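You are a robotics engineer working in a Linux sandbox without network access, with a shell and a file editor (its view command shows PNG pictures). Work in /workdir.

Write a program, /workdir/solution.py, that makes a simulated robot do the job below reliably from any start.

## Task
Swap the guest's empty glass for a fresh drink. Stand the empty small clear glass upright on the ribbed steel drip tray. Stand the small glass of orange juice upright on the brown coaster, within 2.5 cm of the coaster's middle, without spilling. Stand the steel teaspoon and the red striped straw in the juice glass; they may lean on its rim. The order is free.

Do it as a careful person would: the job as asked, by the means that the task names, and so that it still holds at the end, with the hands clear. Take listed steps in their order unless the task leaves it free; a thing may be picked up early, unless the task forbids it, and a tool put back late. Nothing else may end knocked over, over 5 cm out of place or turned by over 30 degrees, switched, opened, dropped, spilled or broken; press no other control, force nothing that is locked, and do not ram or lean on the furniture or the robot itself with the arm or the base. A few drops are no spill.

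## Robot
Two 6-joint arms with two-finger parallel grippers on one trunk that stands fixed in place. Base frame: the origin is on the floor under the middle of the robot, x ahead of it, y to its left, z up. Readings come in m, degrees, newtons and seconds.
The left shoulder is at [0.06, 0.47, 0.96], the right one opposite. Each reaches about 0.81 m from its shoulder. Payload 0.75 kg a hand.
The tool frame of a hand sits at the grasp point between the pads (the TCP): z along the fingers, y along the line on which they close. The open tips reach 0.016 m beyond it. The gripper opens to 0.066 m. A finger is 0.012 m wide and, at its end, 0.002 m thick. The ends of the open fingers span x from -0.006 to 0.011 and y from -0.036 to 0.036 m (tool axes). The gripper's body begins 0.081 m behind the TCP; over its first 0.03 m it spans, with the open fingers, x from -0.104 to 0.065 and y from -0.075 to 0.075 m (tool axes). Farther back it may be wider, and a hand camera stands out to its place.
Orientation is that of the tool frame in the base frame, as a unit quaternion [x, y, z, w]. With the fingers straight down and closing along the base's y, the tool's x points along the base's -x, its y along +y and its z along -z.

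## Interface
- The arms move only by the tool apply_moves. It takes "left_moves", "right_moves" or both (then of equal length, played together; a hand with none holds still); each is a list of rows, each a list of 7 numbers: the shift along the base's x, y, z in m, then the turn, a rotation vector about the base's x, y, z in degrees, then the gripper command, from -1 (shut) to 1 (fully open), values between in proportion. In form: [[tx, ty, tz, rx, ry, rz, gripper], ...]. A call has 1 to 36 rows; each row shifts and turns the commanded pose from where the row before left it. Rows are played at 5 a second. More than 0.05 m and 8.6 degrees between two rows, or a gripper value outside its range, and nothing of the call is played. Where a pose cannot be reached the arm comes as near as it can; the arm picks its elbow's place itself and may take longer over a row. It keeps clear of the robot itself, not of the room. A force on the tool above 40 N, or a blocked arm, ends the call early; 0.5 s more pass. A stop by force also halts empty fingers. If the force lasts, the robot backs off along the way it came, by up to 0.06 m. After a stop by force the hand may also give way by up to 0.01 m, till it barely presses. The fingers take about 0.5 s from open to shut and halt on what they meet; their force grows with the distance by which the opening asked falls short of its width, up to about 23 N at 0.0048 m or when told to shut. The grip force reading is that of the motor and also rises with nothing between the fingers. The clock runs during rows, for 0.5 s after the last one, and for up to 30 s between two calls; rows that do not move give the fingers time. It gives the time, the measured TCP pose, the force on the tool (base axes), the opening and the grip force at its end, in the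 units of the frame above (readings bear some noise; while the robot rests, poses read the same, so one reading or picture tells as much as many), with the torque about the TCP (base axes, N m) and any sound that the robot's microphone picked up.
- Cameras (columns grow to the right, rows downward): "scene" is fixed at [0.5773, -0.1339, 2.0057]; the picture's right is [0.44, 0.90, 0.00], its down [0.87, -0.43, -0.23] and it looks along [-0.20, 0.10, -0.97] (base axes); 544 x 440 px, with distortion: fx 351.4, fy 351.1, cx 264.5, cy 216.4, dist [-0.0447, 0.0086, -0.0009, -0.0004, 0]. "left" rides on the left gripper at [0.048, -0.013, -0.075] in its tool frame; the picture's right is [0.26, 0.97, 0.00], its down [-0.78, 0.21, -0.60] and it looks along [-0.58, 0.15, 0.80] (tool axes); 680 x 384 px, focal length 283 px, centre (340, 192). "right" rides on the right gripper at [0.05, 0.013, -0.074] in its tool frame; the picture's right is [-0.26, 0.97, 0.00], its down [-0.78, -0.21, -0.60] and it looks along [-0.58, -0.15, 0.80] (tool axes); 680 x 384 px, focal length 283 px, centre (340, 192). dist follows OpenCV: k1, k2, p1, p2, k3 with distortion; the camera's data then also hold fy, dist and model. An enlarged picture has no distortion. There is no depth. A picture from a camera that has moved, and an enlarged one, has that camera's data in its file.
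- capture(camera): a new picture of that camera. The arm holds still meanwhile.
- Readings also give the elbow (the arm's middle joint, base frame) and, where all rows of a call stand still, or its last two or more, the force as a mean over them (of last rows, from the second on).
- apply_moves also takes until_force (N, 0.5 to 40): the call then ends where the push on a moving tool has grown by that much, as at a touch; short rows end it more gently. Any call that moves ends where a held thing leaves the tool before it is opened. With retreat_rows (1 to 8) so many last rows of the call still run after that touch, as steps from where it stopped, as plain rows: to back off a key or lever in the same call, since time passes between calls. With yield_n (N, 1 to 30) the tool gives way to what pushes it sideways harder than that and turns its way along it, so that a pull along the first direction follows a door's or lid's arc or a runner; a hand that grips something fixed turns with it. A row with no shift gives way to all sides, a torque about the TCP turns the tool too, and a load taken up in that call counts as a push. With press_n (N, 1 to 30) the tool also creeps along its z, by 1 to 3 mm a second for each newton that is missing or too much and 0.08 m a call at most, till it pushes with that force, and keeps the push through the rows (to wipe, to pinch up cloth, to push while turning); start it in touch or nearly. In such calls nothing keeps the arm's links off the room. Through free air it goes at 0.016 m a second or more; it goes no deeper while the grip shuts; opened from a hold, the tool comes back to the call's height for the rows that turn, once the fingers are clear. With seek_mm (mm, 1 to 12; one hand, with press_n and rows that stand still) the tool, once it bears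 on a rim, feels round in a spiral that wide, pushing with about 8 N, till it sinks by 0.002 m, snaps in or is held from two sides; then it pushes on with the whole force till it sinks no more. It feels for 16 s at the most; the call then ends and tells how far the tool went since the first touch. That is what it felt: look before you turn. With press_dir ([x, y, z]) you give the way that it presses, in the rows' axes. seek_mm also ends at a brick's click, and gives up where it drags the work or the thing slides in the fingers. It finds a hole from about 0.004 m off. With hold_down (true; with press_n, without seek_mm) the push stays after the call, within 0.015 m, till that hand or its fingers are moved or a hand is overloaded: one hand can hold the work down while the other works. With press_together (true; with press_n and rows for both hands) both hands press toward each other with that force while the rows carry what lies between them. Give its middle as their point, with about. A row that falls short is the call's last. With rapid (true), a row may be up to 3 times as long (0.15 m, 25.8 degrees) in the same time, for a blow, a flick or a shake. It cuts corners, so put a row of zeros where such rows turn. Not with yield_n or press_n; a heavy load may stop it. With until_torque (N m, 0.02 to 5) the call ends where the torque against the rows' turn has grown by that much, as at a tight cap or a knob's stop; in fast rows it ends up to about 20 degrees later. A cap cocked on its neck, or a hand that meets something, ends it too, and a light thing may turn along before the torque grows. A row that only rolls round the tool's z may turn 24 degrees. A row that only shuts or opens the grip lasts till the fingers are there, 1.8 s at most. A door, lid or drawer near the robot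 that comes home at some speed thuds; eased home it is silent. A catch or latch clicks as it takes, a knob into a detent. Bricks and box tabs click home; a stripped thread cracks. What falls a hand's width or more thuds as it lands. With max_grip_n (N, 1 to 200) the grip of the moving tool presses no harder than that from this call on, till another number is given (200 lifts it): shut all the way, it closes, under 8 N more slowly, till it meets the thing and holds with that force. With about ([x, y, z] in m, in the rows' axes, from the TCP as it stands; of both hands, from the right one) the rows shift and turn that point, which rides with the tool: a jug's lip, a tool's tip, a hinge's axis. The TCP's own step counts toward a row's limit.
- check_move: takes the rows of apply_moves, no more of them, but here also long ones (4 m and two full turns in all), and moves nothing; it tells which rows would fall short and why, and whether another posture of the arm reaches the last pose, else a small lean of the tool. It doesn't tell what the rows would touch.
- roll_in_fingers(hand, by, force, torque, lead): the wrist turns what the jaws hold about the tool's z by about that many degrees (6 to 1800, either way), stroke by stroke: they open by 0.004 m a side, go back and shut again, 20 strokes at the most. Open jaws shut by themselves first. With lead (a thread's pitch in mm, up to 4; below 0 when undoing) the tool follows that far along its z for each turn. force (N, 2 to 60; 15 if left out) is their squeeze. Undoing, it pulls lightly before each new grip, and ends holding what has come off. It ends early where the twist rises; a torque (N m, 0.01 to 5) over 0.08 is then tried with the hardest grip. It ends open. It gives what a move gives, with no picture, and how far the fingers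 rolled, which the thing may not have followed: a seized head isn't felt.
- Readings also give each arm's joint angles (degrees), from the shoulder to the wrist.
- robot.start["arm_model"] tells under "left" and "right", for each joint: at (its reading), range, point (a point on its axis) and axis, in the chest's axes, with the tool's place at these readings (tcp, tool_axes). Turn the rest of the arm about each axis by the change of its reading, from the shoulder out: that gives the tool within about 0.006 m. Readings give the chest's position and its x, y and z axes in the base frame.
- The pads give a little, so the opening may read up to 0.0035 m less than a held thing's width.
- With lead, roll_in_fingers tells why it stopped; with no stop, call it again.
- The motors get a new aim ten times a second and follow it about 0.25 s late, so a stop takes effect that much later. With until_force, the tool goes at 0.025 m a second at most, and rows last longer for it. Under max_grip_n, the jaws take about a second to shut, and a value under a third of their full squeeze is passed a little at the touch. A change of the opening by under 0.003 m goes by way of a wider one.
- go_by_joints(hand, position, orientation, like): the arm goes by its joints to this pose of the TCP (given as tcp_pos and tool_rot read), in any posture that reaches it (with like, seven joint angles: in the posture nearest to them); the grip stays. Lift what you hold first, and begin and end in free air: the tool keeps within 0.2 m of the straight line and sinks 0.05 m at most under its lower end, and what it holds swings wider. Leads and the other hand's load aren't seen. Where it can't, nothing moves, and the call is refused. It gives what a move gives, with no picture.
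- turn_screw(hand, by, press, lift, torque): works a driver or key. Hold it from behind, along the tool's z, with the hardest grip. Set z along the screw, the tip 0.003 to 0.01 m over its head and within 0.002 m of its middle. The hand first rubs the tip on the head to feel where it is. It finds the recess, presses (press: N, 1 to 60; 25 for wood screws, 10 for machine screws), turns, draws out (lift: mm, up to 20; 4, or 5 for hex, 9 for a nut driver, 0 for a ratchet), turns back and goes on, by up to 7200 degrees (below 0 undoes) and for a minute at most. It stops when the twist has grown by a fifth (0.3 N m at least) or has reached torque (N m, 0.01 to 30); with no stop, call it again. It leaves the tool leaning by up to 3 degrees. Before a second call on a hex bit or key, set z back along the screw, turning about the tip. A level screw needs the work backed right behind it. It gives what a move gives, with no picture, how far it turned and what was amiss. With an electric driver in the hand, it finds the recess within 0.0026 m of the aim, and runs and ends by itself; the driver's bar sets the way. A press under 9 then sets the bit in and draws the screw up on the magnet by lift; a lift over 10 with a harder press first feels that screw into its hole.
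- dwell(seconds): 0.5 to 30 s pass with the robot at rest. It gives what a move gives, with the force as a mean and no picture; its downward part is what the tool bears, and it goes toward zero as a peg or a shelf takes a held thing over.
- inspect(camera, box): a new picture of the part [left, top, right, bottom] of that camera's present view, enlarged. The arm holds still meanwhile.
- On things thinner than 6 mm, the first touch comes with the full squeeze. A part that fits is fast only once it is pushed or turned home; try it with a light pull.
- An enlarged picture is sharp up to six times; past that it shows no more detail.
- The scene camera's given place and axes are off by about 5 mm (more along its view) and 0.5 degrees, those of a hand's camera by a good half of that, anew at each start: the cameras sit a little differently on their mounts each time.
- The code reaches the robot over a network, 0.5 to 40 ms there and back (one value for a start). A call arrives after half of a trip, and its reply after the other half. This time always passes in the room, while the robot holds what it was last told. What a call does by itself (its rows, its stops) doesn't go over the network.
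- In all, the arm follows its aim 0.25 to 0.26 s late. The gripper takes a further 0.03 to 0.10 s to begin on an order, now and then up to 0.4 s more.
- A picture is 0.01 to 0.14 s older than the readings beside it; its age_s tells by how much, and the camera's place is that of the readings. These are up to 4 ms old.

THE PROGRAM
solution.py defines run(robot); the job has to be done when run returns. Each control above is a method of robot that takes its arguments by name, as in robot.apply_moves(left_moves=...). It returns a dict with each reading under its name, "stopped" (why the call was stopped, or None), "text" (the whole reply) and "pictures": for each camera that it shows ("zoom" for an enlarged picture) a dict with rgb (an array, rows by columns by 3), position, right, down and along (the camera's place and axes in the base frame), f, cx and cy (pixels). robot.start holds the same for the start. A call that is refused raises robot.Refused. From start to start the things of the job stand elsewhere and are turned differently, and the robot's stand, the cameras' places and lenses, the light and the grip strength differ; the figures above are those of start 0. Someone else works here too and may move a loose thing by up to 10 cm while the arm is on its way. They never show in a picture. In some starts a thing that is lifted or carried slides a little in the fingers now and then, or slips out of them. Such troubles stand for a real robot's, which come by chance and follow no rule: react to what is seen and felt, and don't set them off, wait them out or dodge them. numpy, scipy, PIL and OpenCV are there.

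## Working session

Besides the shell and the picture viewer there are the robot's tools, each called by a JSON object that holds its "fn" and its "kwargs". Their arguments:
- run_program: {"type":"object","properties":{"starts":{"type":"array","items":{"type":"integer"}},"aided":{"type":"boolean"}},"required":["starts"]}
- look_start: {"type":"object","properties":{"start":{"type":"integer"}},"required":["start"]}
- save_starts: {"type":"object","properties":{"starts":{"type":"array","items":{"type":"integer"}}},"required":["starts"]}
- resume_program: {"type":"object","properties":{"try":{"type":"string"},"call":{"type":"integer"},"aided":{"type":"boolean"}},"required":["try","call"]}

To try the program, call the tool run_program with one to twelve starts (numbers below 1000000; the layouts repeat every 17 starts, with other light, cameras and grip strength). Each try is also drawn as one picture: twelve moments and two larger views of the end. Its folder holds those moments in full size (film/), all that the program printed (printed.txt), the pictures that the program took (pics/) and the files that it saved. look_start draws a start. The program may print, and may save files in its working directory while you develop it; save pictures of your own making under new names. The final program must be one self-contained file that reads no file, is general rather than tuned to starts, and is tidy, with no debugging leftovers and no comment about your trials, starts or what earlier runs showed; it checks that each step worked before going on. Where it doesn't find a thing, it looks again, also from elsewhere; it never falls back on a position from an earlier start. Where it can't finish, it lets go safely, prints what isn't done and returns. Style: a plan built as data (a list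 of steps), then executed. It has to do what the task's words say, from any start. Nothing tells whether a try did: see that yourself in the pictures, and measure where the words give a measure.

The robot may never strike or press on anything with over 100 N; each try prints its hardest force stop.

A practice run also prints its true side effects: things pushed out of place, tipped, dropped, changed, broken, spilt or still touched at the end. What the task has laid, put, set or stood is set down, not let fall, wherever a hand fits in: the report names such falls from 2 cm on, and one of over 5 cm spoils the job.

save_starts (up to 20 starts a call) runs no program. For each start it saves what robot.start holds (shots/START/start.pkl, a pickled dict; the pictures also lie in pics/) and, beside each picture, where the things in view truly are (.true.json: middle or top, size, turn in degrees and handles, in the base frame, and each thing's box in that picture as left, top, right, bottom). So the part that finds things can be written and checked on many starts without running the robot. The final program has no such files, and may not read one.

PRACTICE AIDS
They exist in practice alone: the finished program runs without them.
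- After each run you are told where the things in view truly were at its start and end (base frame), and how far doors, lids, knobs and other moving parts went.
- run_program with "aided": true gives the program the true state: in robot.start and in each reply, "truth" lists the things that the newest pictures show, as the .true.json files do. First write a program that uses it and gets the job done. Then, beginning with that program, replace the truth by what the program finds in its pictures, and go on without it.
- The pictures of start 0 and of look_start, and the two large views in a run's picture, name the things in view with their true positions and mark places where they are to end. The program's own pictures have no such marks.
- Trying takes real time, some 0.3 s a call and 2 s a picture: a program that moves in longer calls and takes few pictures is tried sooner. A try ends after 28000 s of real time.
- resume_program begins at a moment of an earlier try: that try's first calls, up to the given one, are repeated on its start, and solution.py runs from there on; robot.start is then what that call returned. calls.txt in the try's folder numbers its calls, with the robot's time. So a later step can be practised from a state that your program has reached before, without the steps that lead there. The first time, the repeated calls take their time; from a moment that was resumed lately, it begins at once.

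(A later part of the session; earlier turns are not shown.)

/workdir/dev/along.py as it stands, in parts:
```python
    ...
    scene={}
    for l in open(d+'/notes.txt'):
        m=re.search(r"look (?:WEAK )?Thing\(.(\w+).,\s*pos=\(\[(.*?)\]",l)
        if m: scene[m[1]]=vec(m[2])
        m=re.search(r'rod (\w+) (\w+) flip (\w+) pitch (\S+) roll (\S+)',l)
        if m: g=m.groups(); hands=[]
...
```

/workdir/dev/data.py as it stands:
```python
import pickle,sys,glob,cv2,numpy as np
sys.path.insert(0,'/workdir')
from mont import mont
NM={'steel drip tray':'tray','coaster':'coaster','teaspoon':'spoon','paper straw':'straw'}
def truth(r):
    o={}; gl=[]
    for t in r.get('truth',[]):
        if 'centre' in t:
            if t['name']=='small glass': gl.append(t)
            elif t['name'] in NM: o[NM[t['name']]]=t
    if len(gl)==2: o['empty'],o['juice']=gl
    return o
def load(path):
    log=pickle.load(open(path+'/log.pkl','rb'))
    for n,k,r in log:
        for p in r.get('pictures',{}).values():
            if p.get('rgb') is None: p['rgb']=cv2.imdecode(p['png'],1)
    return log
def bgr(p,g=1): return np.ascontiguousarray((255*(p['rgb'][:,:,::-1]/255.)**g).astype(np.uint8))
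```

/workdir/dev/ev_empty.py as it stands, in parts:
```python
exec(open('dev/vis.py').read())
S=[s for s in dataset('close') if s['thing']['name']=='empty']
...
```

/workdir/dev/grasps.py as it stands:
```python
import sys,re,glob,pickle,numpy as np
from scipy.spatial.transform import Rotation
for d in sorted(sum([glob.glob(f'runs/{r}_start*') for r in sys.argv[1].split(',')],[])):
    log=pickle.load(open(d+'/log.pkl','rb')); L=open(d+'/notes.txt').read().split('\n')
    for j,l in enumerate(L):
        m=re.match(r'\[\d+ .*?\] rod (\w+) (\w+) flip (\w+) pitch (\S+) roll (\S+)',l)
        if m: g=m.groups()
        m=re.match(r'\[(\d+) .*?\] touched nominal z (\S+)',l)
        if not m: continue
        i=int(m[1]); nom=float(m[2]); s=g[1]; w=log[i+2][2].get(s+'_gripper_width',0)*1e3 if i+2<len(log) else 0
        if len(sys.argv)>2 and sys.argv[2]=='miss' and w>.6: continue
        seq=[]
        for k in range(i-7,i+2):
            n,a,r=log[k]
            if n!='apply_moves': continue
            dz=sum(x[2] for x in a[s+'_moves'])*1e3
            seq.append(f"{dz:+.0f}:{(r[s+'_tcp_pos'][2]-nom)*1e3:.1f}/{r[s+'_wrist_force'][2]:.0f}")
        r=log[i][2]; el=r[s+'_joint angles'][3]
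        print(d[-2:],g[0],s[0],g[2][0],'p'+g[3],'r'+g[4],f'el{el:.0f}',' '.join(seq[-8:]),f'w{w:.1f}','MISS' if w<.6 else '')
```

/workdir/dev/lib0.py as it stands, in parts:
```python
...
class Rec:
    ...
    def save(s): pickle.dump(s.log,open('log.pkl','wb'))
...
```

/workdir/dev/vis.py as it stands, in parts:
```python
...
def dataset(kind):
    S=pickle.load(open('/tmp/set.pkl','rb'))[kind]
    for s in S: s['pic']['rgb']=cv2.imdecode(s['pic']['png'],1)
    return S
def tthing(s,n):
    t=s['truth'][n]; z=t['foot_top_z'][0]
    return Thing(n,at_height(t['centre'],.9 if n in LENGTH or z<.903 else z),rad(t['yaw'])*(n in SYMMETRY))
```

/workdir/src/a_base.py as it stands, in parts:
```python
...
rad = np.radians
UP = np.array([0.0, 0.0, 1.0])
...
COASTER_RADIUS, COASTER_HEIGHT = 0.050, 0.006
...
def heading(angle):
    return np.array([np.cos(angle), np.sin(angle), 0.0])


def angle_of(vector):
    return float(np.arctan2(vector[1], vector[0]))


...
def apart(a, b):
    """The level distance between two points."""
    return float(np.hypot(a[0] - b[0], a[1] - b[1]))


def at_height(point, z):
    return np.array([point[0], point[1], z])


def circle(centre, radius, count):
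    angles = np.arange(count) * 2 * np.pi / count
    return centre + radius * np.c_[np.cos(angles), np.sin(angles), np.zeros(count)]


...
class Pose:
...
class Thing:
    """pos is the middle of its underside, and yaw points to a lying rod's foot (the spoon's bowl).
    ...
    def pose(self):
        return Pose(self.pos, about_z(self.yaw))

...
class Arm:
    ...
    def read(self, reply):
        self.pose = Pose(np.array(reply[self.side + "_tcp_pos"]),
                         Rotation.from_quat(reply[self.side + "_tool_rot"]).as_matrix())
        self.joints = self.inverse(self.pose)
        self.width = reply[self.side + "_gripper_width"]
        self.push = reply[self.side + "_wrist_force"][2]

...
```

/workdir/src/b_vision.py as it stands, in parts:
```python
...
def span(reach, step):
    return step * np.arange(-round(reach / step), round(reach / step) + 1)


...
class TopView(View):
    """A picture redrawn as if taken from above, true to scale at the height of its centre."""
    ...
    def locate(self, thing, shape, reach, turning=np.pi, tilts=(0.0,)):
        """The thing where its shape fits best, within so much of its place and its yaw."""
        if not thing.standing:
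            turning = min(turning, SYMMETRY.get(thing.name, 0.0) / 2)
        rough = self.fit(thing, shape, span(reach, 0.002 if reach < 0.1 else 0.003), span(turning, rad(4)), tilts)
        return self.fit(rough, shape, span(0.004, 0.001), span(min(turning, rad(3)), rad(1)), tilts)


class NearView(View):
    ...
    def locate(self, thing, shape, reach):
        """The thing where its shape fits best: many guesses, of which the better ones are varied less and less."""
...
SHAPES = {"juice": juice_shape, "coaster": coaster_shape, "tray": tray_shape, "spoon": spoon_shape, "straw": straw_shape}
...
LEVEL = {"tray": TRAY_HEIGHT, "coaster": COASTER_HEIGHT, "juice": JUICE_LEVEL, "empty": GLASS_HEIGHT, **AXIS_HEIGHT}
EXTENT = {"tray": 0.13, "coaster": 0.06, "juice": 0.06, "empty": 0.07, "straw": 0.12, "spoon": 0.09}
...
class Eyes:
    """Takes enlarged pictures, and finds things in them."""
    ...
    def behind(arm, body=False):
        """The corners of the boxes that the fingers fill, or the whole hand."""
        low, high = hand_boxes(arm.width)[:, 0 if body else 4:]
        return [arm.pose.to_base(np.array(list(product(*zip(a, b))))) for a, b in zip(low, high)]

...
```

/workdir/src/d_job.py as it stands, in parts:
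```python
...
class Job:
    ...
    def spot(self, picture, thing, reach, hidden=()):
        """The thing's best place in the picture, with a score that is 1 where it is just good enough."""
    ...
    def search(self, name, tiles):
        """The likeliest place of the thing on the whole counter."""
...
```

```bash
cd /workdir && cat > dev/ev_rod2.py <<'E'
exec(open('dev/vis.py').read())
import re
S=dataset('rod')
def Th(d): return Thing(**{k:v for k,v in d.items() if k!="tilt"})
class A: pass
rows=[]
for k,s in enumerate(S):
    L=open('runs/'+s['run']+'/notes.txt').read().split('\n')
    j=[j for j,l in enumerate(L) if l.startswith(f"[{s['i']} ") and 'hand' in l]
    if not j: continue
    j=j[0]; g=[l for l in L[:j] if ' rod ' in l][-1]; g=re.search(r'rod (\w+) (\w+) flip (\w+) pitch (\S+) roll (\S+)',g).groups()
    nxt=[l for l in L[j+1:j+5] if 'hand' not in l][0]; m=re.search(r'touched nominal z (\S+) tcp \[.*, (\S+)\] miss',nxt)
    if not m: continue
    dz=float(m[2])-float(m[1])
    rod=Th(s['thing']); tr=tthing(s,rod.name); arm=A(); arm.pose=Pose(s['arm'][1],s['arm'][2]); arm.width=s['arm'][3]
    u=-heading(angle_of(arm.pose.rot[:,0])); out=[]
    for h,tilts in ((0,span(rad(6),rad(2))),(dz,span(rad(6),rad(2))),(0,(0.,)),(dz,(0.,))):
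        r=replace(rod,pos=rod.pos+h*UP)
        view = TopView(s['pic'], at_height(arm.pose.pos, r.pos[2] + LEVEL[rod.name]), apart(arm.pose.pos, rod.pos) + EXTENT[rod.name] + .04, 0.0008, Eyes.behind(arm))
        f=view.locate(r, SHAPES[rod.name](), .04, turning=rad(12), tilts=tilts)
        out+= [(f.pos-tr.pos)@u*1e3, f.score]
    rows.append([float(g[3]),dz*1e3,*out]); print(s['run'],s['i'],g,'dz %.0f'%(dz*1e3),np.round(out,2),flush=True)
R=np.array(rows); np.save('/tmp/R.npy',R)
for lo,hi in((-50,-1),(0,25),(25,50)):
    m=(R[:,0]>=lo)&(R[:,0]<hi); print(lo,hi,m.sum(),R[m].std(0).round(2),R[m].mean(0).round(2),np.corrcoef(R[m,1],R[m,2])[0,1])
E
time python3 dev/ev_rod2.py | tail -60
```

```text
010_start50 80 ('spoon', 'right', 'False', '30', '0') dz 2 [-10.85   0.61   0.18   0.61   4.13   0.61   0.18   0.61]
010_start50 106 ('straw', 'right', 'False', '30', '0') dz 4 [ 6.3   0.85 -0.2   0.88  3.38  0.84 -0.2   0.83]
010_start50 108 ('straw', 'right', 'False', '30', '0') dz 4 [4.98 0.83 5.56 0.84 5.56 0.82 4.15 0.82]
010_start51 77 ('spoon', 'right', 'False', '-15', '0') dz 4 [-0.28  0.69 -2.27  0.73  1.71  0.64 -2.27  0.73]
010_start51 79 ('spoon', 'right', 'False', '-15', '0') dz 4 [-3.3   0.67 -4.3   0.68  0.77  0.6  -2.3   0.68]
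010_start51 99 ('spoon', 'right', 'False', '-15', '0') dz 2 [ 4.53  0.62 -1.55  0.62  3.55  0.6  -1.55  0.62]
010_start51 101 ('spoon', 'right', 'False', '-15', '0') dz 2 [-0.33  0.65 -2.46  0.65  1.65  0.64  0.49  0.64]
010_start51 130 ('spoon', 'right', 'False', '30', '0') dz 2 [-6.33  0.63 -9.87  0.57 -6.33  0.63 -9.87  0.57]
010_start51 132 ('spoon', 'right', 'False', '30', '0') dz 2 [-4.67  0.6  -8.91  0.6  -4.67  0.6  -8.91  0.6 ]
010_start51 163 ('straw', 'right', 'False', '30', '7') dz 5 [ 0.06  0.81 -9.83  0.79  4.32  0.79 -9.83  0.79]
010_start51 183 ('straw', 'right', 'False', '30', '7') dz 4 [-0.79  0.76 -0.81  0.78  4.13  0.75 -5.05  0.77]
010_start51 218 ('straw', 'right', 'False', '30', '14') dz 6 [ -0.83   0.77  -5.67   0.77  -2.24   0.73 -14.09   0.73]
010_start51 302 ('straw', 'right', 'False', '30', '14') dz 7 [ -2.92   0.74  -0.89   0.75  -1.18   0.67 -15.4    0.64]
010_start51 304 ('straw', 'right', 'False', '30', '14') dz 7 [  3.91   0.75  -5.14   0.78   3.91   0.75 -12.95   0.73]
010_start52 75 ('spoon', 'right', 'True', '-35', '0') dz -2 [-10.8    0.63  -8.57   0.65 -11.66   0.52  -9.43   0.55]
010_start52 77 ('spoon', 'right', 'True', '-35', '0') dz -2 [-10.29   0.58  -8.06   0.62 -11.15   0.47  -8.92   0.5 ]
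010_start52 109 ('spoon', 'right', 'True', '-35', '0') dz -1 [-11.66   0.52 -11.44   0.54 -11.57   0.47 -10.59   0.45]
010_start52 141 ('spoon', 'right', 'True', '-35', '0') dz -1 [-11.18   0.55  -9.84   0.55 -12.07   0.52 -10.73   0.53]
010_start52 169 ('spoon', 'left', 'False', '30', '0') dz 6 [ -5.59   0.53 -10.06   0.54   4.67   0.49 -10.06   0.54]
010_start52 194 ('straw', 'right', 'False', '30', '0') dz 0 [-13.     0.89 -13.     0.89 -25.53   0.82 -25.53   0.82]
010_start53 74 ('spoon', 'left', 'False', '30', '-7') dz 9 [ 7.66  0.61 -4.33  0.64 39.56  0.5   8.62  0.56]
010_start53 76 ('spoon', 'left', 'False', '30', '-7') dz 9 [ 7.46  0.64 -3.52  0.64 35.42  0.56  8.46  0.59]
010_start53 100 ('straw', 'right', 'False', '-25', '0') dz 0 [-4.22  0.89 -4.22  0.89 -4.22  0.89 -4.22  0.89]
010_start53 102 ('straw', 'right', 'False', '-25', '0') dz 0 [-16.18   0.84 -16.18   0.84 -16.18   0.84 -16.18   0.84]
010_start53 104 ('straw', 'right', 'False', '-25', '0') dz 0 [-3.57  0.82 -3.57  0.82 -3.57  0.82 -3.57  0.82]
010_start53 134 ('straw', 'left', 'False', '30', '0') dz 6 [16.95  0.78  9.93  0.8  12.95  0.74  9.93  0.8 ]
010_start53 136 ('straw', 'left', 'False', '30', '0') dz 6 [19.93  0.78  9.92  0.78 13.92  0.73 11.92  0.78]
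010_start54 74 ('spoon', 'right', 'False', '30', '0') dz 4 [ 8.580e+00  5.400e-01 -2.000e-02  5.600e-01  2.419e+01  4.600e-01
  1.357e+01  5.100e-01]
010_start54 76 ('spoon', 'right', 'False', '30', '0') dz 4 [11.37  0.62  3.4   0.66 24.05  0.47 14.18  0.57]
010_start54 103 ('spoon', 'left', 'False', '30', '0') dz 0 [-2.53  0.65 -2.53  0.65 -9.53  0.56 -9.53  0.56]
010_start54 129 ('straw', 'right', 'False', '0', '0') dz 2 [2.47 0.85 0.48 0.85 2.47 0.85 0.48 0.85]
010_start54 131 ('straw', 'right', 'False', '0', '0') dz 2 [2.5  0.84 1.51 0.86 2.5  0.84 1.51 0.86]
010_start54 152 ('straw', 'right', 'False', '-25', '0') dz 0 [1.34 0.77 1.34 0.77 4.34 0.77 4.34 0.77]
010_start54 184 ('straw', 'left', 'False', '30', '0') dz 1 [ -5.14   0.78  -7.37   0.77 -24.82   0.68 -19.8    0.67]
010_start55 81 ('spoon', 'right', 'False', '-35', '-7') dz 0 [5.64 0.59 5.64 0.59 5.64 0.59 5.64 0.59]
010_start55 114 ('spoon', 'left', 'False', '30', '0') dz 6 [ 8.9   0.56 -0.32  0.58 38.63  0.47 16.16  0.46]
010_start55 116 ('spoon', 'left', 'False', '30', '0') dz 6 [ 7.08  0.5  -0.04  0.54 35.8   0.41 13.79  0.46]
010_start55 140 ('straw', 'right', 'False', '10', '0') dz 2 [ 0.27  0.8   5.2   0.8   0.27  0.8  -6.84  0.82]
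010_start55 142 ('straw', 'right', 'False', '10', '0') dz 2 [4.79 0.81 0.46 0.83 4.79 0.81 0.46 0.83]
010_start56 103 ('spoon', 'right', 'False', '-15', '0') dz 1 [ 3.18  0.68  5.16  0.67 -1.78  0.58 -1.78  0.56]
010_start56 105 ('spoon', 'right', 'False', '-15', '0') dz 1 [7.21 0.67 7.21 0.66 1.22 0.52 0.22 0.51]
010_start56 135 ('spoon', 'right', 'False', '10', '0') dz 2 [10.92  0.63  7.34  0.65 20.75  0.5  18.51  0.53]
010_start56 137 ('spoon', 'right', 'False', '10', '0') dz 2 [11.96  0.61 10.1   0.61 26.25  0.5  16.41  0.52]
010_start56 165 ('straw', 'right', 'False', '20', '0') dz 3 [11.45  0.83  5.46  0.8  10.5   0.77 10.45  0.8 ]
010_start61 222 ('spoon', 'right', 'True', '-35', '0') dz 3 [ -0.44   0.65   2.7    0.62  -0.44   0.65 -17.49   0.57]
010_start61 253 ('spoon', 'right', 'True', '-35', '-14') dz 7 [ -8.82   0.58 -17.18   0.58  -7.75   0.55 -15.77   0.54]
010_start61 279 ('spoon', 'left', 'False', '20', '7') dz -3 [-37.64   0.38 -21.23   0.39 -37.64   0.38 -33.68   0.37]
010_start61 281 ('spoon', 'left', 'False', '20', '7') dz -3 [-34.62   0.44 -21.1    0.46 -38.39   0.37 -36.51   0.4 ]
010_start61 483 ('straw', 'right', 'False', '-35', '0') dz -3 [-8.65  0.82 -4.43  0.83 -8.65  0.82 -4.43  0.83]
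010_start61 485 ('straw', 'right', 'False', '-35', '0') dz -3 [-5.69  0.81 -4.29  0.82 -5.69  0.81 -4.29  0.82]
010_start61 518 ('straw', 'left', 'False', '30', '0') dz -4 [-31.3    0.59 -19.27   0.61 -24.23   0.51 -16.23   0.53]
010_start61 520 ('straw', 'left', 'False', '30', '0') dz -4 [-30.25   0.51 -20.28   0.52 -66.26   0.45 -41.24   0.44]
010_start61 541 ('straw', 'left', 'False', '30', '0') dz -4 [-19.3    0.59  -9.3    0.61 -53.29   0.51 -48.29   0.52]
010_start61 543 ('straw', 'left', 'False', '30', '0') dz -4 [-19.28   0.57 -10.28   0.6  -25.2    0.49 -57.25   0.47]
010_start61 585 ('straw', 'left', 'False', '30', '0') dz 7 [ -0.65   0.73  -8.66   0.71 -20.74   0.62 -28.75   0.58]
010_start61 587 ('straw', 'left', 'False', '30', '0') dz 7 [  4.45   0.73  -7.18   0.72  -0.48   0.65 -13.01   0.63]
-50 -1 35 [8.2  2.72 6.39 0.09 6.21 0.09 6.25 0.12 6.18 0.12] [-26.14   1.14  -3.51   0.68  -4.13   0.69  -3.33   0.65  -4.7    0.66] 0.3399352507967692
0 25 44 [ 5.83  1.45  8.87  0.13  7.62  0.13 11.5   0.15 10.88  0.14] [14.77  1.55 -0.23  0.74 -0.89  0.74  0.42  0.72 -2.63  0.73] 0.6931585568856253
25 50 52 [ 0.    3.39 10.98  0.13  8.19  0.13 21.64  0.13 16.13  0.13] [30.    3.12 -2.07  0.69 -4.15  0.7  -2.35  0.64 -9.01  0.65] 0.582315839430481
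real	2m18.010s
user	3m11.115s
sys	0m1.699s
```

```bash
cd /workdir && cat > dev/foot.py <<'E'
import re,glob,sys,numpy as np,pickle
from scipy.spatial.transform import Rotation
def vec(s): return np.array([float(x) for x in re.findall(r'-?\d+\.?\d*(?:e-?\d+)?',s)])
def hd(a): return np.array([np.cos(a),np.sin(a),0])
rows=[]; LEN=dict(spoon=.14,straw=.197)
for d in sorted(sum([glob.glob(f'runs/{r}_start*') for r in sys.argv[1].split(',')],[])):
    log=None
    for l in open(d+'/notes.txt'):
        m=re.search(r"look (?:WEAK )?Thing\('juice'.*true \[(.*?)\]",l)
        if m: J=vec(m[1])
        m=re.search(r'rod (\w+) (\w+) flip (\w+) pitch (\S+) roll (\S+)',l)
        if m: g=m.groups(); tilt=np.nan
        m=re.search(r"hand Thing\('(spoon|straw)'.*tilt=\((\S+)\)\)",l)
        if m: tilt=np.degrees(float(m[2]))
        m=re.search(r'^\[(\d+) .*entry .*true \[(.*?)\] yaw (\S+) tilt (\S+) z \[(.*?)\].*mine \[(.*?)\] yaw (\S+) el (\S+) footz (\S+)',l)
        if m:
            c=vec(m[2]); z=vec(m[5]); L=LEN[g[0]]; a=np.radians(float(m[3])); mya=np.radians(float(m[7])); myel=np.radians(float(m[8]))
            if np.cos(a-mya)<0: a+=np.pi
            els=np.radians(np.arange(30,90,.2)); T=.006 if g[0]=='straw' else .014
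            el=els[np.argmin(abs(L*np.sin(els)+T*np.cos(els)-(z[1]-z[0]))+(els>np.arctan2(L,T)))]
            if g[0]=='spoon': el=min(np.radians(float(m[4])),np.radians(180-float(m[4]))) if abs(np.sin(a-mya))<.5 and abs(float(m[4])-70)<10 else el
            foot=c+L/2*(np.cos(el)*hd(a)-np.sin(el)*np.array([0,0,1.])); my=vec(m[6])+L/2*(np.cos(myel)*hd(mya)-np.sin(myel)*np.array([0,0,1.]))
            e=(foot-J)*1e3; r,s=e@hd(mya),e@hd(mya+np.pi/2); f=(foot-my)*1e3
            print(d[-2:],g[0],g[1][0],'p'+g[3],f'tilt {tilt:.0f} | foot-glass radial {r:.0f} side {s:.0f} = {np.hypot(r,s):.0f} z {(z[0]-1.013)*1e3:.0f} | foot-mine {f@hd(mya):.0f} {f@hd(mya+np.pi/2):.0f} el {np.degrees(el-myel):.0f} yaw {np.degrees((a-mya+np.pi)%(2*np.pi)-np.pi):.0f}')
            rows.append([r,s,(z[0]-1.013)*1e3,f@hd(mya),f@hd(mya+np.pi/2)])
R=np.array(rows); print('mean',R.mean(0).round(1),'rms',np.sqrt((R**2).mean(0)).round(1))
E
python3 dev/foot.py 009,010
```

```text
32 spoon r p20 tilt 0 | foot-glass radial 3 side 4 = 5 z -4 | foot-mine -4 6 el 2 yaw 13
32 straw r p30 tilt 0 | foot-glass radial 4 side 4 = 6 z 5 | foot-mine 5 12 el -3 yaw 6
33 spoon r p30 tilt 0 | foot-glass radial -30 side 6 = 31 z -29 | foot-mine -13 6 el 14 yaw 7
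33 straw r p10 tilt -2 | foot-glass radial 8 side -6 = 10 z -3 | foot-mine 4 -9 el 1 yaw -5
34 spoon l p30 tilt -2 | foot-glass radial 5 side -6 = 8 z -11 | foot-mine 1 -6 el -1 yaw -9
34 straw r p30 tilt 2 | foot-glass radial 1 side 19 = 19 z -9 | foot-mine -3 11 el 2 yaw 4
35 spoon l p30 tilt -2 | foot-glass radial -10 side 3 = 10 z -13 | foot-mine -20 4 el 9 yaw 15
35 straw r p30 tilt 4 | foot-glass radial -5 side 10 = 11 z 5 | foot-mine 1 7 el 1 yaw 7
36 spoon l p30 tilt -6 | foot-glass radial -1 side 1 = 1 z -2 | foot-mine -12 0 el 3 yaw 1
36 straw l p30 tilt -2 | foot-glass radial 2 side -5 = 6 z -8 | foot-mine 3 -4 el -2 yaw -1
37 spoon l p30 tilt 2 | foot-glass radial -7 side 3 = 8 z -3 | foot-mine -6 6 el 2 yaw 10
37 straw l p30 tilt 2 | foot-glass radial -1 side 16 = 17 z -10 | foot-mine -9 17 el 4 yaw 12
38 spoon r p30 tilt -2 | foot-glass radial -14 side 12 = 18 z -2 | foot-mine -13 -2 el 13 yaw 1
38 straw r p20 tilt 0 | foot-glass radial 10 side -6 = 12 z 5 | foot-mine 3 -4 el -2 yaw 2
39 spoon r p10 tilt -2 | foot-glass radial -13 side 6 = 14 z 2 | foot-mine -5 4 el -1 yaw -19
39 straw r p20 tilt 0 | foot-glass radial 14 side -1 = 14 z -2 | foot-mine 7 6 el -7 yaw 3
41 spoon r p20 tilt -2 | foot-glass radial 1 side -2 = 3 z 0 | foot-mine 1 -4 el -1 yaw -10
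41 straw r p20 tilt 0 | foot-glass radial -7 side -11 = 13 z 6 | foot-mine 1 -3 el -3 yaw -3
42 spoon r p20 tilt 2 | foot-glass radial -0 side -4 = 4 z -6 | foot-mine -2 2 el 3 yaw -9
42 straw r p20 tilt 0 | foot-glass radial 8 side 3 = 9 z 0 | foot-mine 6 4 el -5 yaw 1
45 spoon l p30 tilt 2 | foot-glass radial 4 side 9 = 10 z -2 | foot-mine -7 0 el 0 yaw 5
45 straw l p30 tilt 4 | foot-glass radial -5 side -3 = 6 z -6 | foot-mine -6 0 el -0 yaw 0
46 spoon r p10 tilt nan | foot-glass radial -9 side 13 = 15 z -6 | foot-mine -1 7 el 5 yaw 8
46 straw r p20 tilt nan | foot-glass radial 2 side 9 = 9 z 17 | foot-mine 2 10 el -1 yaw 10
47 spoon r p20 tilt nan | foot-glass radial 0 side 8 = 8 z -9 | foot-mine -1 10 el -2 yaw 7
47 straw r p20 tilt nan | foot-glass radial 1 side 11 = 11 z -11 | foot-mine -1 8 el -1 yaw 4
48 spoon r p20 tilt nan | foot-glass radial -2 side -5 = 5 z -4 | foot-mine -1 2 el -1 yaw -1
48 straw r p20 tilt nan | foot-glass radial 11 side 2 = 11 z -5 | foot-mine 2 1 el -1 yaw 1
49 spoon r p10 tilt nan | foot-glass radial -0 side 7 = 7 z 1 | foot-mine -6 -1 el 4 yaw 12
49 straw r p20 tilt nan | foot-glass radial -2 side -3 = 4 z 5 | foot-mine -2 10 el -1 yaw 7
50 spoon r p30 tilt nan | foot-glass radial -24 side 11 = 26 z -22 | foot-mine -15 6 el 14 yaw -1
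50 straw r p30 tilt nan | foot-glass radial 7 side 8 = 10 z 4 | foot-mine 2 5 el 1 yaw 0
51 spoon r p30 tilt nan | foot-glass radial -15 side 14 = 20 z -17 | foot-mine -20 11 el 14 yaw 38
52 spoon l p30 tilt nan | foot-glass radial -9 side -11 = 14 z -6 | foot-mine -16 -6 el 7 yaw -21
52 straw r p30 tilt nan | foot-glass radial -15 side 8 = 17 z -4 | foot-mine 5 10 el 1 yaw 7
53 spoon l p30 tilt nan | foot-glass radial 3 side 9 = 10 z 5 | foot-mine -14 1 el 2 yaw -5
53 straw l p30 tilt nan | foot-glass radial 6 side 9 = 10 z 5 | foot-mine -6 -6 el -2 yaw -3
54 spoon l p30 tilt nan | foot-glass radial -0 side 6 = 6 z -9 | foot-mine -4 8 el 2 yaw 13
54 straw l p30 tilt nan | foot-glass radial 3 side 11 = 12 z -3 | foot-mine -7 13 el 2 yaw 9
55 spoon l p30 tilt nan | foot-glass radial -8 side 1 = 8 z 4 | foot-mine -8 -8 el 1 yaw -16
55 straw r p10 tilt nan | foot-glass radial -1 side 5 = 5 z -6 | foot-mine -12 -0 el 4 yaw 0
56 spoon r p10 tilt nan | foot-glass radial 6 side 10 = 12 z 23 | foot-mine 2 -3 el 3 yaw -19
56 straw r p20 tilt nan | foot-glass radial 1 side 1 = 1 z 14 | foot-mine -12 -8 el 7 yaw -3
61 spoon l p20 tilt nan | foot-glass radial 6 side -11 = 12 z -41 | foot-mine -0 -11 el 14 yaw -14
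61 straw l p30 tilt nan | foot-glass radial 18 side -24 = 30 z -19 | foot-mine 6 -41 el 1 yaw -30
61 straw l p30 tilt nan | foot-glass radial -11 side -1 = 11 z -1 | foot-mine -3 7 el 4 yaw 3
mean [-1.4  3.  -3.7 -3.8  1.7] rms [ 9.3  8.8 11.4  7.9  9.3]
```

```bash
cd /workdir && python3 dev/grasps.py 010 | cut -c1-170
```

```text
46 spoon r F p-25 r0 el63 +3:10.0/-8 -5:8.5/0 -17:8.1/3 -9:4.6/5 -4:1.8/5 -4:0.9/10 +20:2.0/-6 +0:3.3/-0 w5.5 
46 spoon r F p10 r0 el68 -178:36.7/5 +8:23.5/2 -33:8.0/5 -3:7.5/4 -4:4.4/6 -4:2.1/10 +16:3.4/-0 +0:3.5/-0 w6.7 
46 straw r F p20 r0 el106 -18:29.5/-0 -27:7.0/6 -3:3.8/6 -4:0.2/6 -4:-2.0/11 -4:-2.1/14 +15:-1.6/-4 +0:-1.3/0 w4.5 
47 spoon r F p20 r0 el113 -183:42.7/6 -7:29.9/-1 -27:7.9/7 -4:3.1/7 -4:2.8/18 -4:2.7/20 +16:3.1/2 +0:3.2/0 w6.5 
47 straw r F p20 r0 el103 -184:40.9/6 -6:29.0/0 -26:7.4/5 -4:3.6/6 -4:2.0/12 -4:1.7/18 +15:2.4/-1 +0:2.8/0 w4.3 
48 spoon r F p20 r0 el114 +2:40.9/-2 -11:28.9/-2 -26:8.8/7 -4:4.6/7 -4:1.8/14 -4:1.6/21 +14:2.6/3 +0:2.4/-0 w6.4 
48 straw r F p20 r0 el104 -19:27.6/-3 -26:8.2/6 +5:8.0/-0 -9:4.6/6 -4:1.7/9 -4:1.4/18 +15:1.7/1 +0:2.1/0 w4.4 
49 spoon r F p10 r0 el60 -19:33.9/-5 -29:8.5/6 -4:4.6/5 -4:0.8/8 -4:0.6/16 -4:0.6/18 +19:0.8/-4 +0:0.8/6 w6.9 
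49 straw r F p20 r0 el93 +7:41.3/-1 -11:30.6/-2 -27:7.7/6 -4:3.5/5 -4:1.2/9 -4:1.0/18 +14:1.2/0 +0:1.3/-0 w4.7 
50 spoon r F p30 r0 el71 +11:34.9/-2 -6:28.5/-4 -25:8.9/6 -4:4.9/6 -4:2.1/12 -4:2.0/14 +17:2.3/3 +0:3.0/3 w6.9 
50 straw r F p30 r0 el121 +4:37.8/-1 -8:28.8/0 -26:8.9/6 -4:5.0/6 -4:4.5/14 -4:4.2/20 +16:4.5/-1 +0:4.6/-1 w4.7 
51 spoon r F p-15 r0 el65 -34:4.6/4 +7:9.3/-4 -10:4.0/6 -4:1.5/8 -4:1.3/9 -4:1.3/14 +20:4.4/-4 +0:10.3/-1 w0.2 MISS
51 spoon r F p-15 r0 el70 -39:11.9/6 +2:10.2/-2 -2:8.6/-3 -9:3.6/6 -4:1.5/11 -4:1.3/16 +16:1.6/4 +0:1.6/1 w5.2 
51 spoon r F p30 r0 el78 +1:9.7/-2 -9:5.4/6 -4:1.4/8 -4:1.2/12 -4:1.4/18 +19:1.7/6 +3:1.7/-2 +0:1.8/1 w1.3 
51 straw r F p30 r7 el48 -6:25.9/-2 -24:4.1/11 +8:9.4/-4 -10:4.1/6 -4:3.8/14 -4:3.7/16 +20:5.1/-1 +0:8.5/-2 w0.2 MISS
51 straw r F p30 r7 el44 -4:10.2/-4 -1:10.1/1 -10:3.9/6 -4:3.6/15 -4:3.6/17 +20:3.9/5 +3:4.4/-5 +0:8.8/-4 w0.2 MISS
51 straw r F p30 r14 el56 -192:27.5/6 +5:27.3/-2 -25:7.7/5 -4:5.9/12 -4:5.9/14 +18:6.2/5 +0:7.9/2 w0.0 MISS
51 straw r F p30 r14 el52 +25:26.3/1 -14:34.9/-2 -31:9.8/7 -5:6.2/9 -4:6.0/15 -4:6.0/17 +22:6.5/-0 +0:8.4/1 w0.0 MISS
52 spoon r T p-35 r0 el67 -15:28.7/-3 -26:8.9/7 -4:4.1/8 -4:0.5/8 -4:-1.3/9 -4:-1.6/13 +19:-1.7/1 +0:-1.6/1 w6.0 
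52 spoon r T p-35 r0 el64 +5:22.9/-4 -22:8.5/7 -4:3.8/7 -4:-0.4/6 -4:-1.2/11 -4:-1.4/16 +19:-1.4/1 +0:-1.2/0 w4.2 
52 spoon r T p-35 r0 el54 +4:23.4/-4 -23:8.0/8 -4:3.4/6 -4:0.5/6 -4:-1.1/12 -4:-1.2/11 +20:-1.2/2 +0:-1.3/1 w4.4 
52 spoon l F p30 r0 el61 -193:30.0/6 +3:25.1/-5 -23:7.7/7 -3:5.5/10 -4:5.4/14 +17:5.5/-0 +0:5.7/-0 w6.4 
52 straw r F p30 r0 el108 -3:28.3/-0 -25:9.0/7 -4:5.3/7 -4:1.4/7 -4:-0.1/15 -4:-0.1/20 +16:0.0/-2 +0:0.0/1 w4.8 
53 spoon l F p30 r-7 el44 +12:35.0/-4 -6:28.6/-4 -12:8.8/7 -10:9.2/2 -11:8.8/17 +19:9.3/-4 +0:10.6/-0 w5.9 
53 straw r F p-25 r0 el77 -41:14.5/6 +1:10.3/1 -2:7.2/-2 -9:3.1/6 -4:0.0/5 -4:-0.1/10 +15:0.0/0 +0:0.4/0 w4.2 
53 straw l F p30 r0 el50 +27:27.8/2 -15:35.3/-4 -30:10.5/6 -5:6.1/10 -4:5.8/14 -4:5.7/17 +22:6.3/1 +0:6.7/2 w4.5 
54 spoon r F p30 r0 el72 -7:28.6/-3 -26:6.8/6 +7:8.7/-1 -9:4.0/4 -4:3.9/12 -4:3.8/14 +19:4.1/2 +0:4.5/-0 w5.7 
54 spoon l F p30 r0 el68 +1:28.9/-2 -26:9.0/7 -4:4.6/6 -4:0.5/9 -4:0.3/15 -4:0.3/16 +19:0.5/1 +0:-0.4/0 w7.1 
54 straw r F p0 r0 el60 -25:6.3/5 +6:8.6/-2 -9:3.7/5 -4:0.9/5 -4:-0.8/10 -4:-0.8/13 +18:1.7/-4 +0:6.2/2 w0.0 MISS
54 straw r F p-25 r0 el68 -2:10.0/-1 -2:9.7/2 -9:2.2/2 -4:-0.1/8 -4:-0.4/12 -4:-0.5/16 +19:-0.2/1 +0:-0.3/4 w4.2 
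54 straw l F p30 r0 el72 +2:26.0/-3 -24:8.7/6 -4:4.7/7 -4:1.2/8 -4:1.0/14 -4:1.0/16 +20:1.1/-3 +0:1.1/1 w4.3 
55 spoon r F p-35 r-7 el61 +6:9.3/-6 -22:6.3/3 -8:0.2/5 -4:0.0/9 -4:0.1/5 -4:0.1/10 +23:0.3/-0 +0:0.1/0 w5.1 
55 spoon l F p30 r0 el60 +10:36.0/-4 -7:28.1/-4 -25:8.3/6 -4:5.5/10 -4:5.4/15 +17:5.6/5 +0:5.3/3 w6.2 
55 straw r F p10 r0 el76 -26:8.7/6 +5:8.6/-3 -9:1.6/8 -4:1.4/14 -4:1.2/16 +15:1.5/7 +3:1.6/-2 +0:1.7/0 w4.5 
56 spoon r F p-15 r0 el81 -39:13.5/6 -4:9.6/7 -5:3.2/6 -4:0.8/11 -4:0.6/16 -4:0.5/19 +19:0.9/-1 +0:1.1/-0 w6.1 
56 spoon r F p10 r0 el87 -12:30.4/-3 -26:8.7/6 +5:8.1/-2 -8:5.0/5 -4:1.7/10 -4:1.6/16 +15:1.8/2 +0:1.9/0 w6.0 
56 straw r F p20 r0 el96 -185:42.0/7 -7:28.3/-2 -26:8.2/6 -4:3.0/8 -4:2.7/16 -4:2.6/20 +17:3.0/3 +0:3.5/4 w4.1 
61 spoon r T p-35 r0 el55 -192:32.2/7 +1:26.1/-4 -25:7.7/6 -3:2.6/5 -4:2.3/13 -4:2.2/16 +19:2.6/-0 +0:2.6/1 w5.3 
61 spoon r T p-35 r-14 el49 -190:27.1/5 +5:25.6/-1 -25:6.6/9 -3:6.6/5 -4:6.6/10 +20:6.7/3 +0:6.6/3 w5.2 
61 spoon l F p20 r7 el59 -9:27.9/-2 -26:8.1/6 -4:4.3/6 -4:0.1/6 -4:-2.5/8 -4:-2.8/15 +17:-2.5/-4 +0:-2.3/0 w6.8 
61 straw r F p-35 r0 el76 -10:2.2/3 -4:-1.8/6 -4:-2.3/10 -4:-2.7/14 -4:-2.9/16 +21:-2.7/6 +3:-2.6/2 +0:-2.9/2 w4.5 
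61 straw l F p30 r0 el68 -28:9.6/5 -5:4.5/5 -4:1.0/5 -4:-2.5/6 -4:-4.0/12 -4:-4.2/15 +19:-3.9/-3 +0:-2.2/3 w0.2 MISS
61 straw l F p30 r0 el65 +4:9.4/-2 -10:3.2/2 -4:0.4/6 -4:-2.8/5 -4:-4.1/9 -4:-4.4/16 +19:-4.2/-2 +0:-3.8/-0 w4.5 
61 straw l F p30 r0 el82 +8:36.4/-4 -7:28.3/-3 -25:8.5/6 -4:6.3/10 -4:6.4/15 +17:6.6/-3 +0:6.8/1 w4.7 
```

```bash
cd /workdir && cat > /tmp/v5.py <<'E'
exec(open('dev/vis.py').read())
def Th(d): return Thing(**{k:v for k,v in d.items() if k!="tilt"})
S=[s for s in dataset('close') if s['thing']['name']=='coaster']
R={True:[],False:[]}; seen=set()
for s in S:
    c=Th(s['found']); e=tthing(s,'empty'); j=tthing(s,'juice'); there=apart(e.pos,c.pos)<.035
    if apart(j.pos,c.pos)<.06 or (s['run'],there) in seen: continue
    seen.add((s['run'],there))
    hid=[circle(p,.001,6) for p in circle(c.pos+COASTER_HEIGHT*UP,COASTER_RADIUS,120)]
    f=Eyes.spot(s['pic'],Thing('empty',c.pos+COASTER_HEIGHT*UP),.03,hid)
    R[there].append(int(f.score*100))
for k in R: print(k,sorted(R[k]))
E
python3 /tmp/v5.py
```

```text
True [30, 42, 43, 43, 46, 50, 50, 51, 52, 53, 53, 53, 55, 55, 55, 56, 56, 56, 56, 57, 57, 58, 59, 62]
False [11, 14, 15, 16, 18, 18, 18, 19, 20, 22, 25]
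```

```bash
cd /workdir && cp -r src /tmp/src_010 && cat dev/ev_rod.py | head -40; cat dev/chain.py
```

```text
exec(open('dev/vis.py').read())
def Th(d): return Thing(**{k:v for k,v in d.items() if k!="tilt"})
class A: pass
def arm_of(s):
    a=A(); a.side,p,r,a.width=s['arm']; a.pose=Pose(p,r); return a
class E(Eyes):
    def __init__(s,pic): s.pic=pic
    def hand(s,*a): return s.pic
def rodtest(name,label=''):
    o=[]
    for s in dataset('rod'):
        if s['thing']['name']!=name: continue
        f=E(s['pic']).rod_by_hand(arm_of(s),Th(s['thing']),s['reach']); g=Th(s['found']); t=tthing(s,name)
        d=apart(f.pos,g.pos)
        o.append(f"{s['run'][-2:]}/{s['i']}:{g.score*100:.0f}>{f.score*100:.0f}"+(f'(d{d*1e3:.0f} e{apart(g.pos,t.pos)*1e3:.0f}>{apart(f.pos,t.pos)*1e3:.0f})' if d>.002 or apart(f.pos,t.pos)>.025 else ''))
    print(label,' '.join(o))
if __name__=='__main__': rodtest(sys.argv[1])
import pickle,json,time,sys
for f in ('a_base','b_vision','c_plan','d_job'): exec(open(f'/workdir/src/{f}.py').read())
exec(open('/workdir/dev/plantest.py').read().split('\n',2)[2].split("if __name__")[0])
OUT=[]
def note(t,*a):
    if t.startswith(('glass','rod','direct','ins')): OUT.append(t[:60].split(' Thing')[0].replace('flip False ','').replace(' from 0.096','').replace(' from 0.160','').replace('roll 0','').replace('pitch ','p').replace('rod ','').replace('glass ',''))
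def rehearse(*a): pass
class Mock(Job):
    def line_up(s,arm,thing,hover,by_hand):
        if not np.isfinite(arm.strain(hover(thing))): OUT.append('HOVER?')
        return thing
    def travel(s,*a,**k): pass
    def park(s,arm): pass
    def carry_glass(s,*a): pass
    def take_rod(s,g,rod):
        note(f"rod {g.name} {g.arm.side[0]} flip {g.flip} pitch {np.degrees(g.pitch):.0f} roll {np.degrees(g.roll):.0f} from {g.from_foot:.3f}")
        return g.pose(rod).to_tool(g.ends(rod))
    def lay_rod(s,g,held,spot): s.things[spot.name]=spot; OUT.append(f'laid {spot.pos[:2].round(2)} {np.degrees(spot.yaw):.0f}')
    def insert(s,arm,name,held,glass,nb):
        del s.things[name]; c,p=plan_insertion(arm,name,held,glass,s.obstacles(),nb); f,t=p[1].to_base(held); note(f'ins {c:.1f}')
        s.things[name]=Thing(name,glass.pos,angle_of(t-f),True)
Eyes.glass_from_above=lambda *a:None
Arm.follow=lambda *a,**k:None; Arm.line=Arm.settle=Arm.grip=Arm.follow
def chain(i,seed):
    class Rb: start=pickle.load(open(f'/workdir/shots/{i}/start.pkl','rb'))
    W=truth_things(json.load(open(f'/workdir/shots/{i}/pics/000_scene.true.json'))['things'])
    j=Mock(Rb); j.lost=set(); j.things=W; rng=np.random.default_rng(seed*100+i); OUT.clear()
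    for a in j.arms: a.width=.004
    j.near_edge=min(W[n].pos[0] for n in ('coaster','juice',*LENGTH))-FOOT_RADIUS
    if seed:
        e=rng.normal(0,.009,3)*[1,1,0]
        for t in W.values(): t.pos=t.pos+e
        j.near_edge+=e[0]
    if seed>=MOVED:
        n=rng.choice(['spoon','spoon','straw','straw','juice','empty'])
        while True:
            t=replace(W[n],pos=W[n].pos+rng.uniform(.04,.1)*heading(rng.uniform(0,7)),yaw=W[n].yaw+rng.uniform(-.5,.5))
            if gap(t.points(),j.obstacles(n))>.01 and t.points()[:,0].min()>j.near_edge-.02: break
        W[n]=j.grounded(t); OUT.append(f'moved {n} {t.pos[:2].round(2)} {np.degrees(t.yaw):.0f}')
    ok=True; t0=time.time()
    for st in PLAN:
        for k in range(5):
            if st.holds(j,st.thing,st.place): break
            try: st.do(j,st.thing,st.place)
            except Trouble as e: OUT.append('FAIL '+str(e)); ok=False; break
    print(i,seed,' | '.join(OUT),f'{time.time()-t0:.0f}s',flush=True); return j
MOVED=10
if __name__=='__main__':
  for seed in map(int,sys.argv[1].split(',')):
    for i in (map(int,sys.argv[2].split(',')) if len(sys.argv)>2 else range(17)): chain(i,seed)
```

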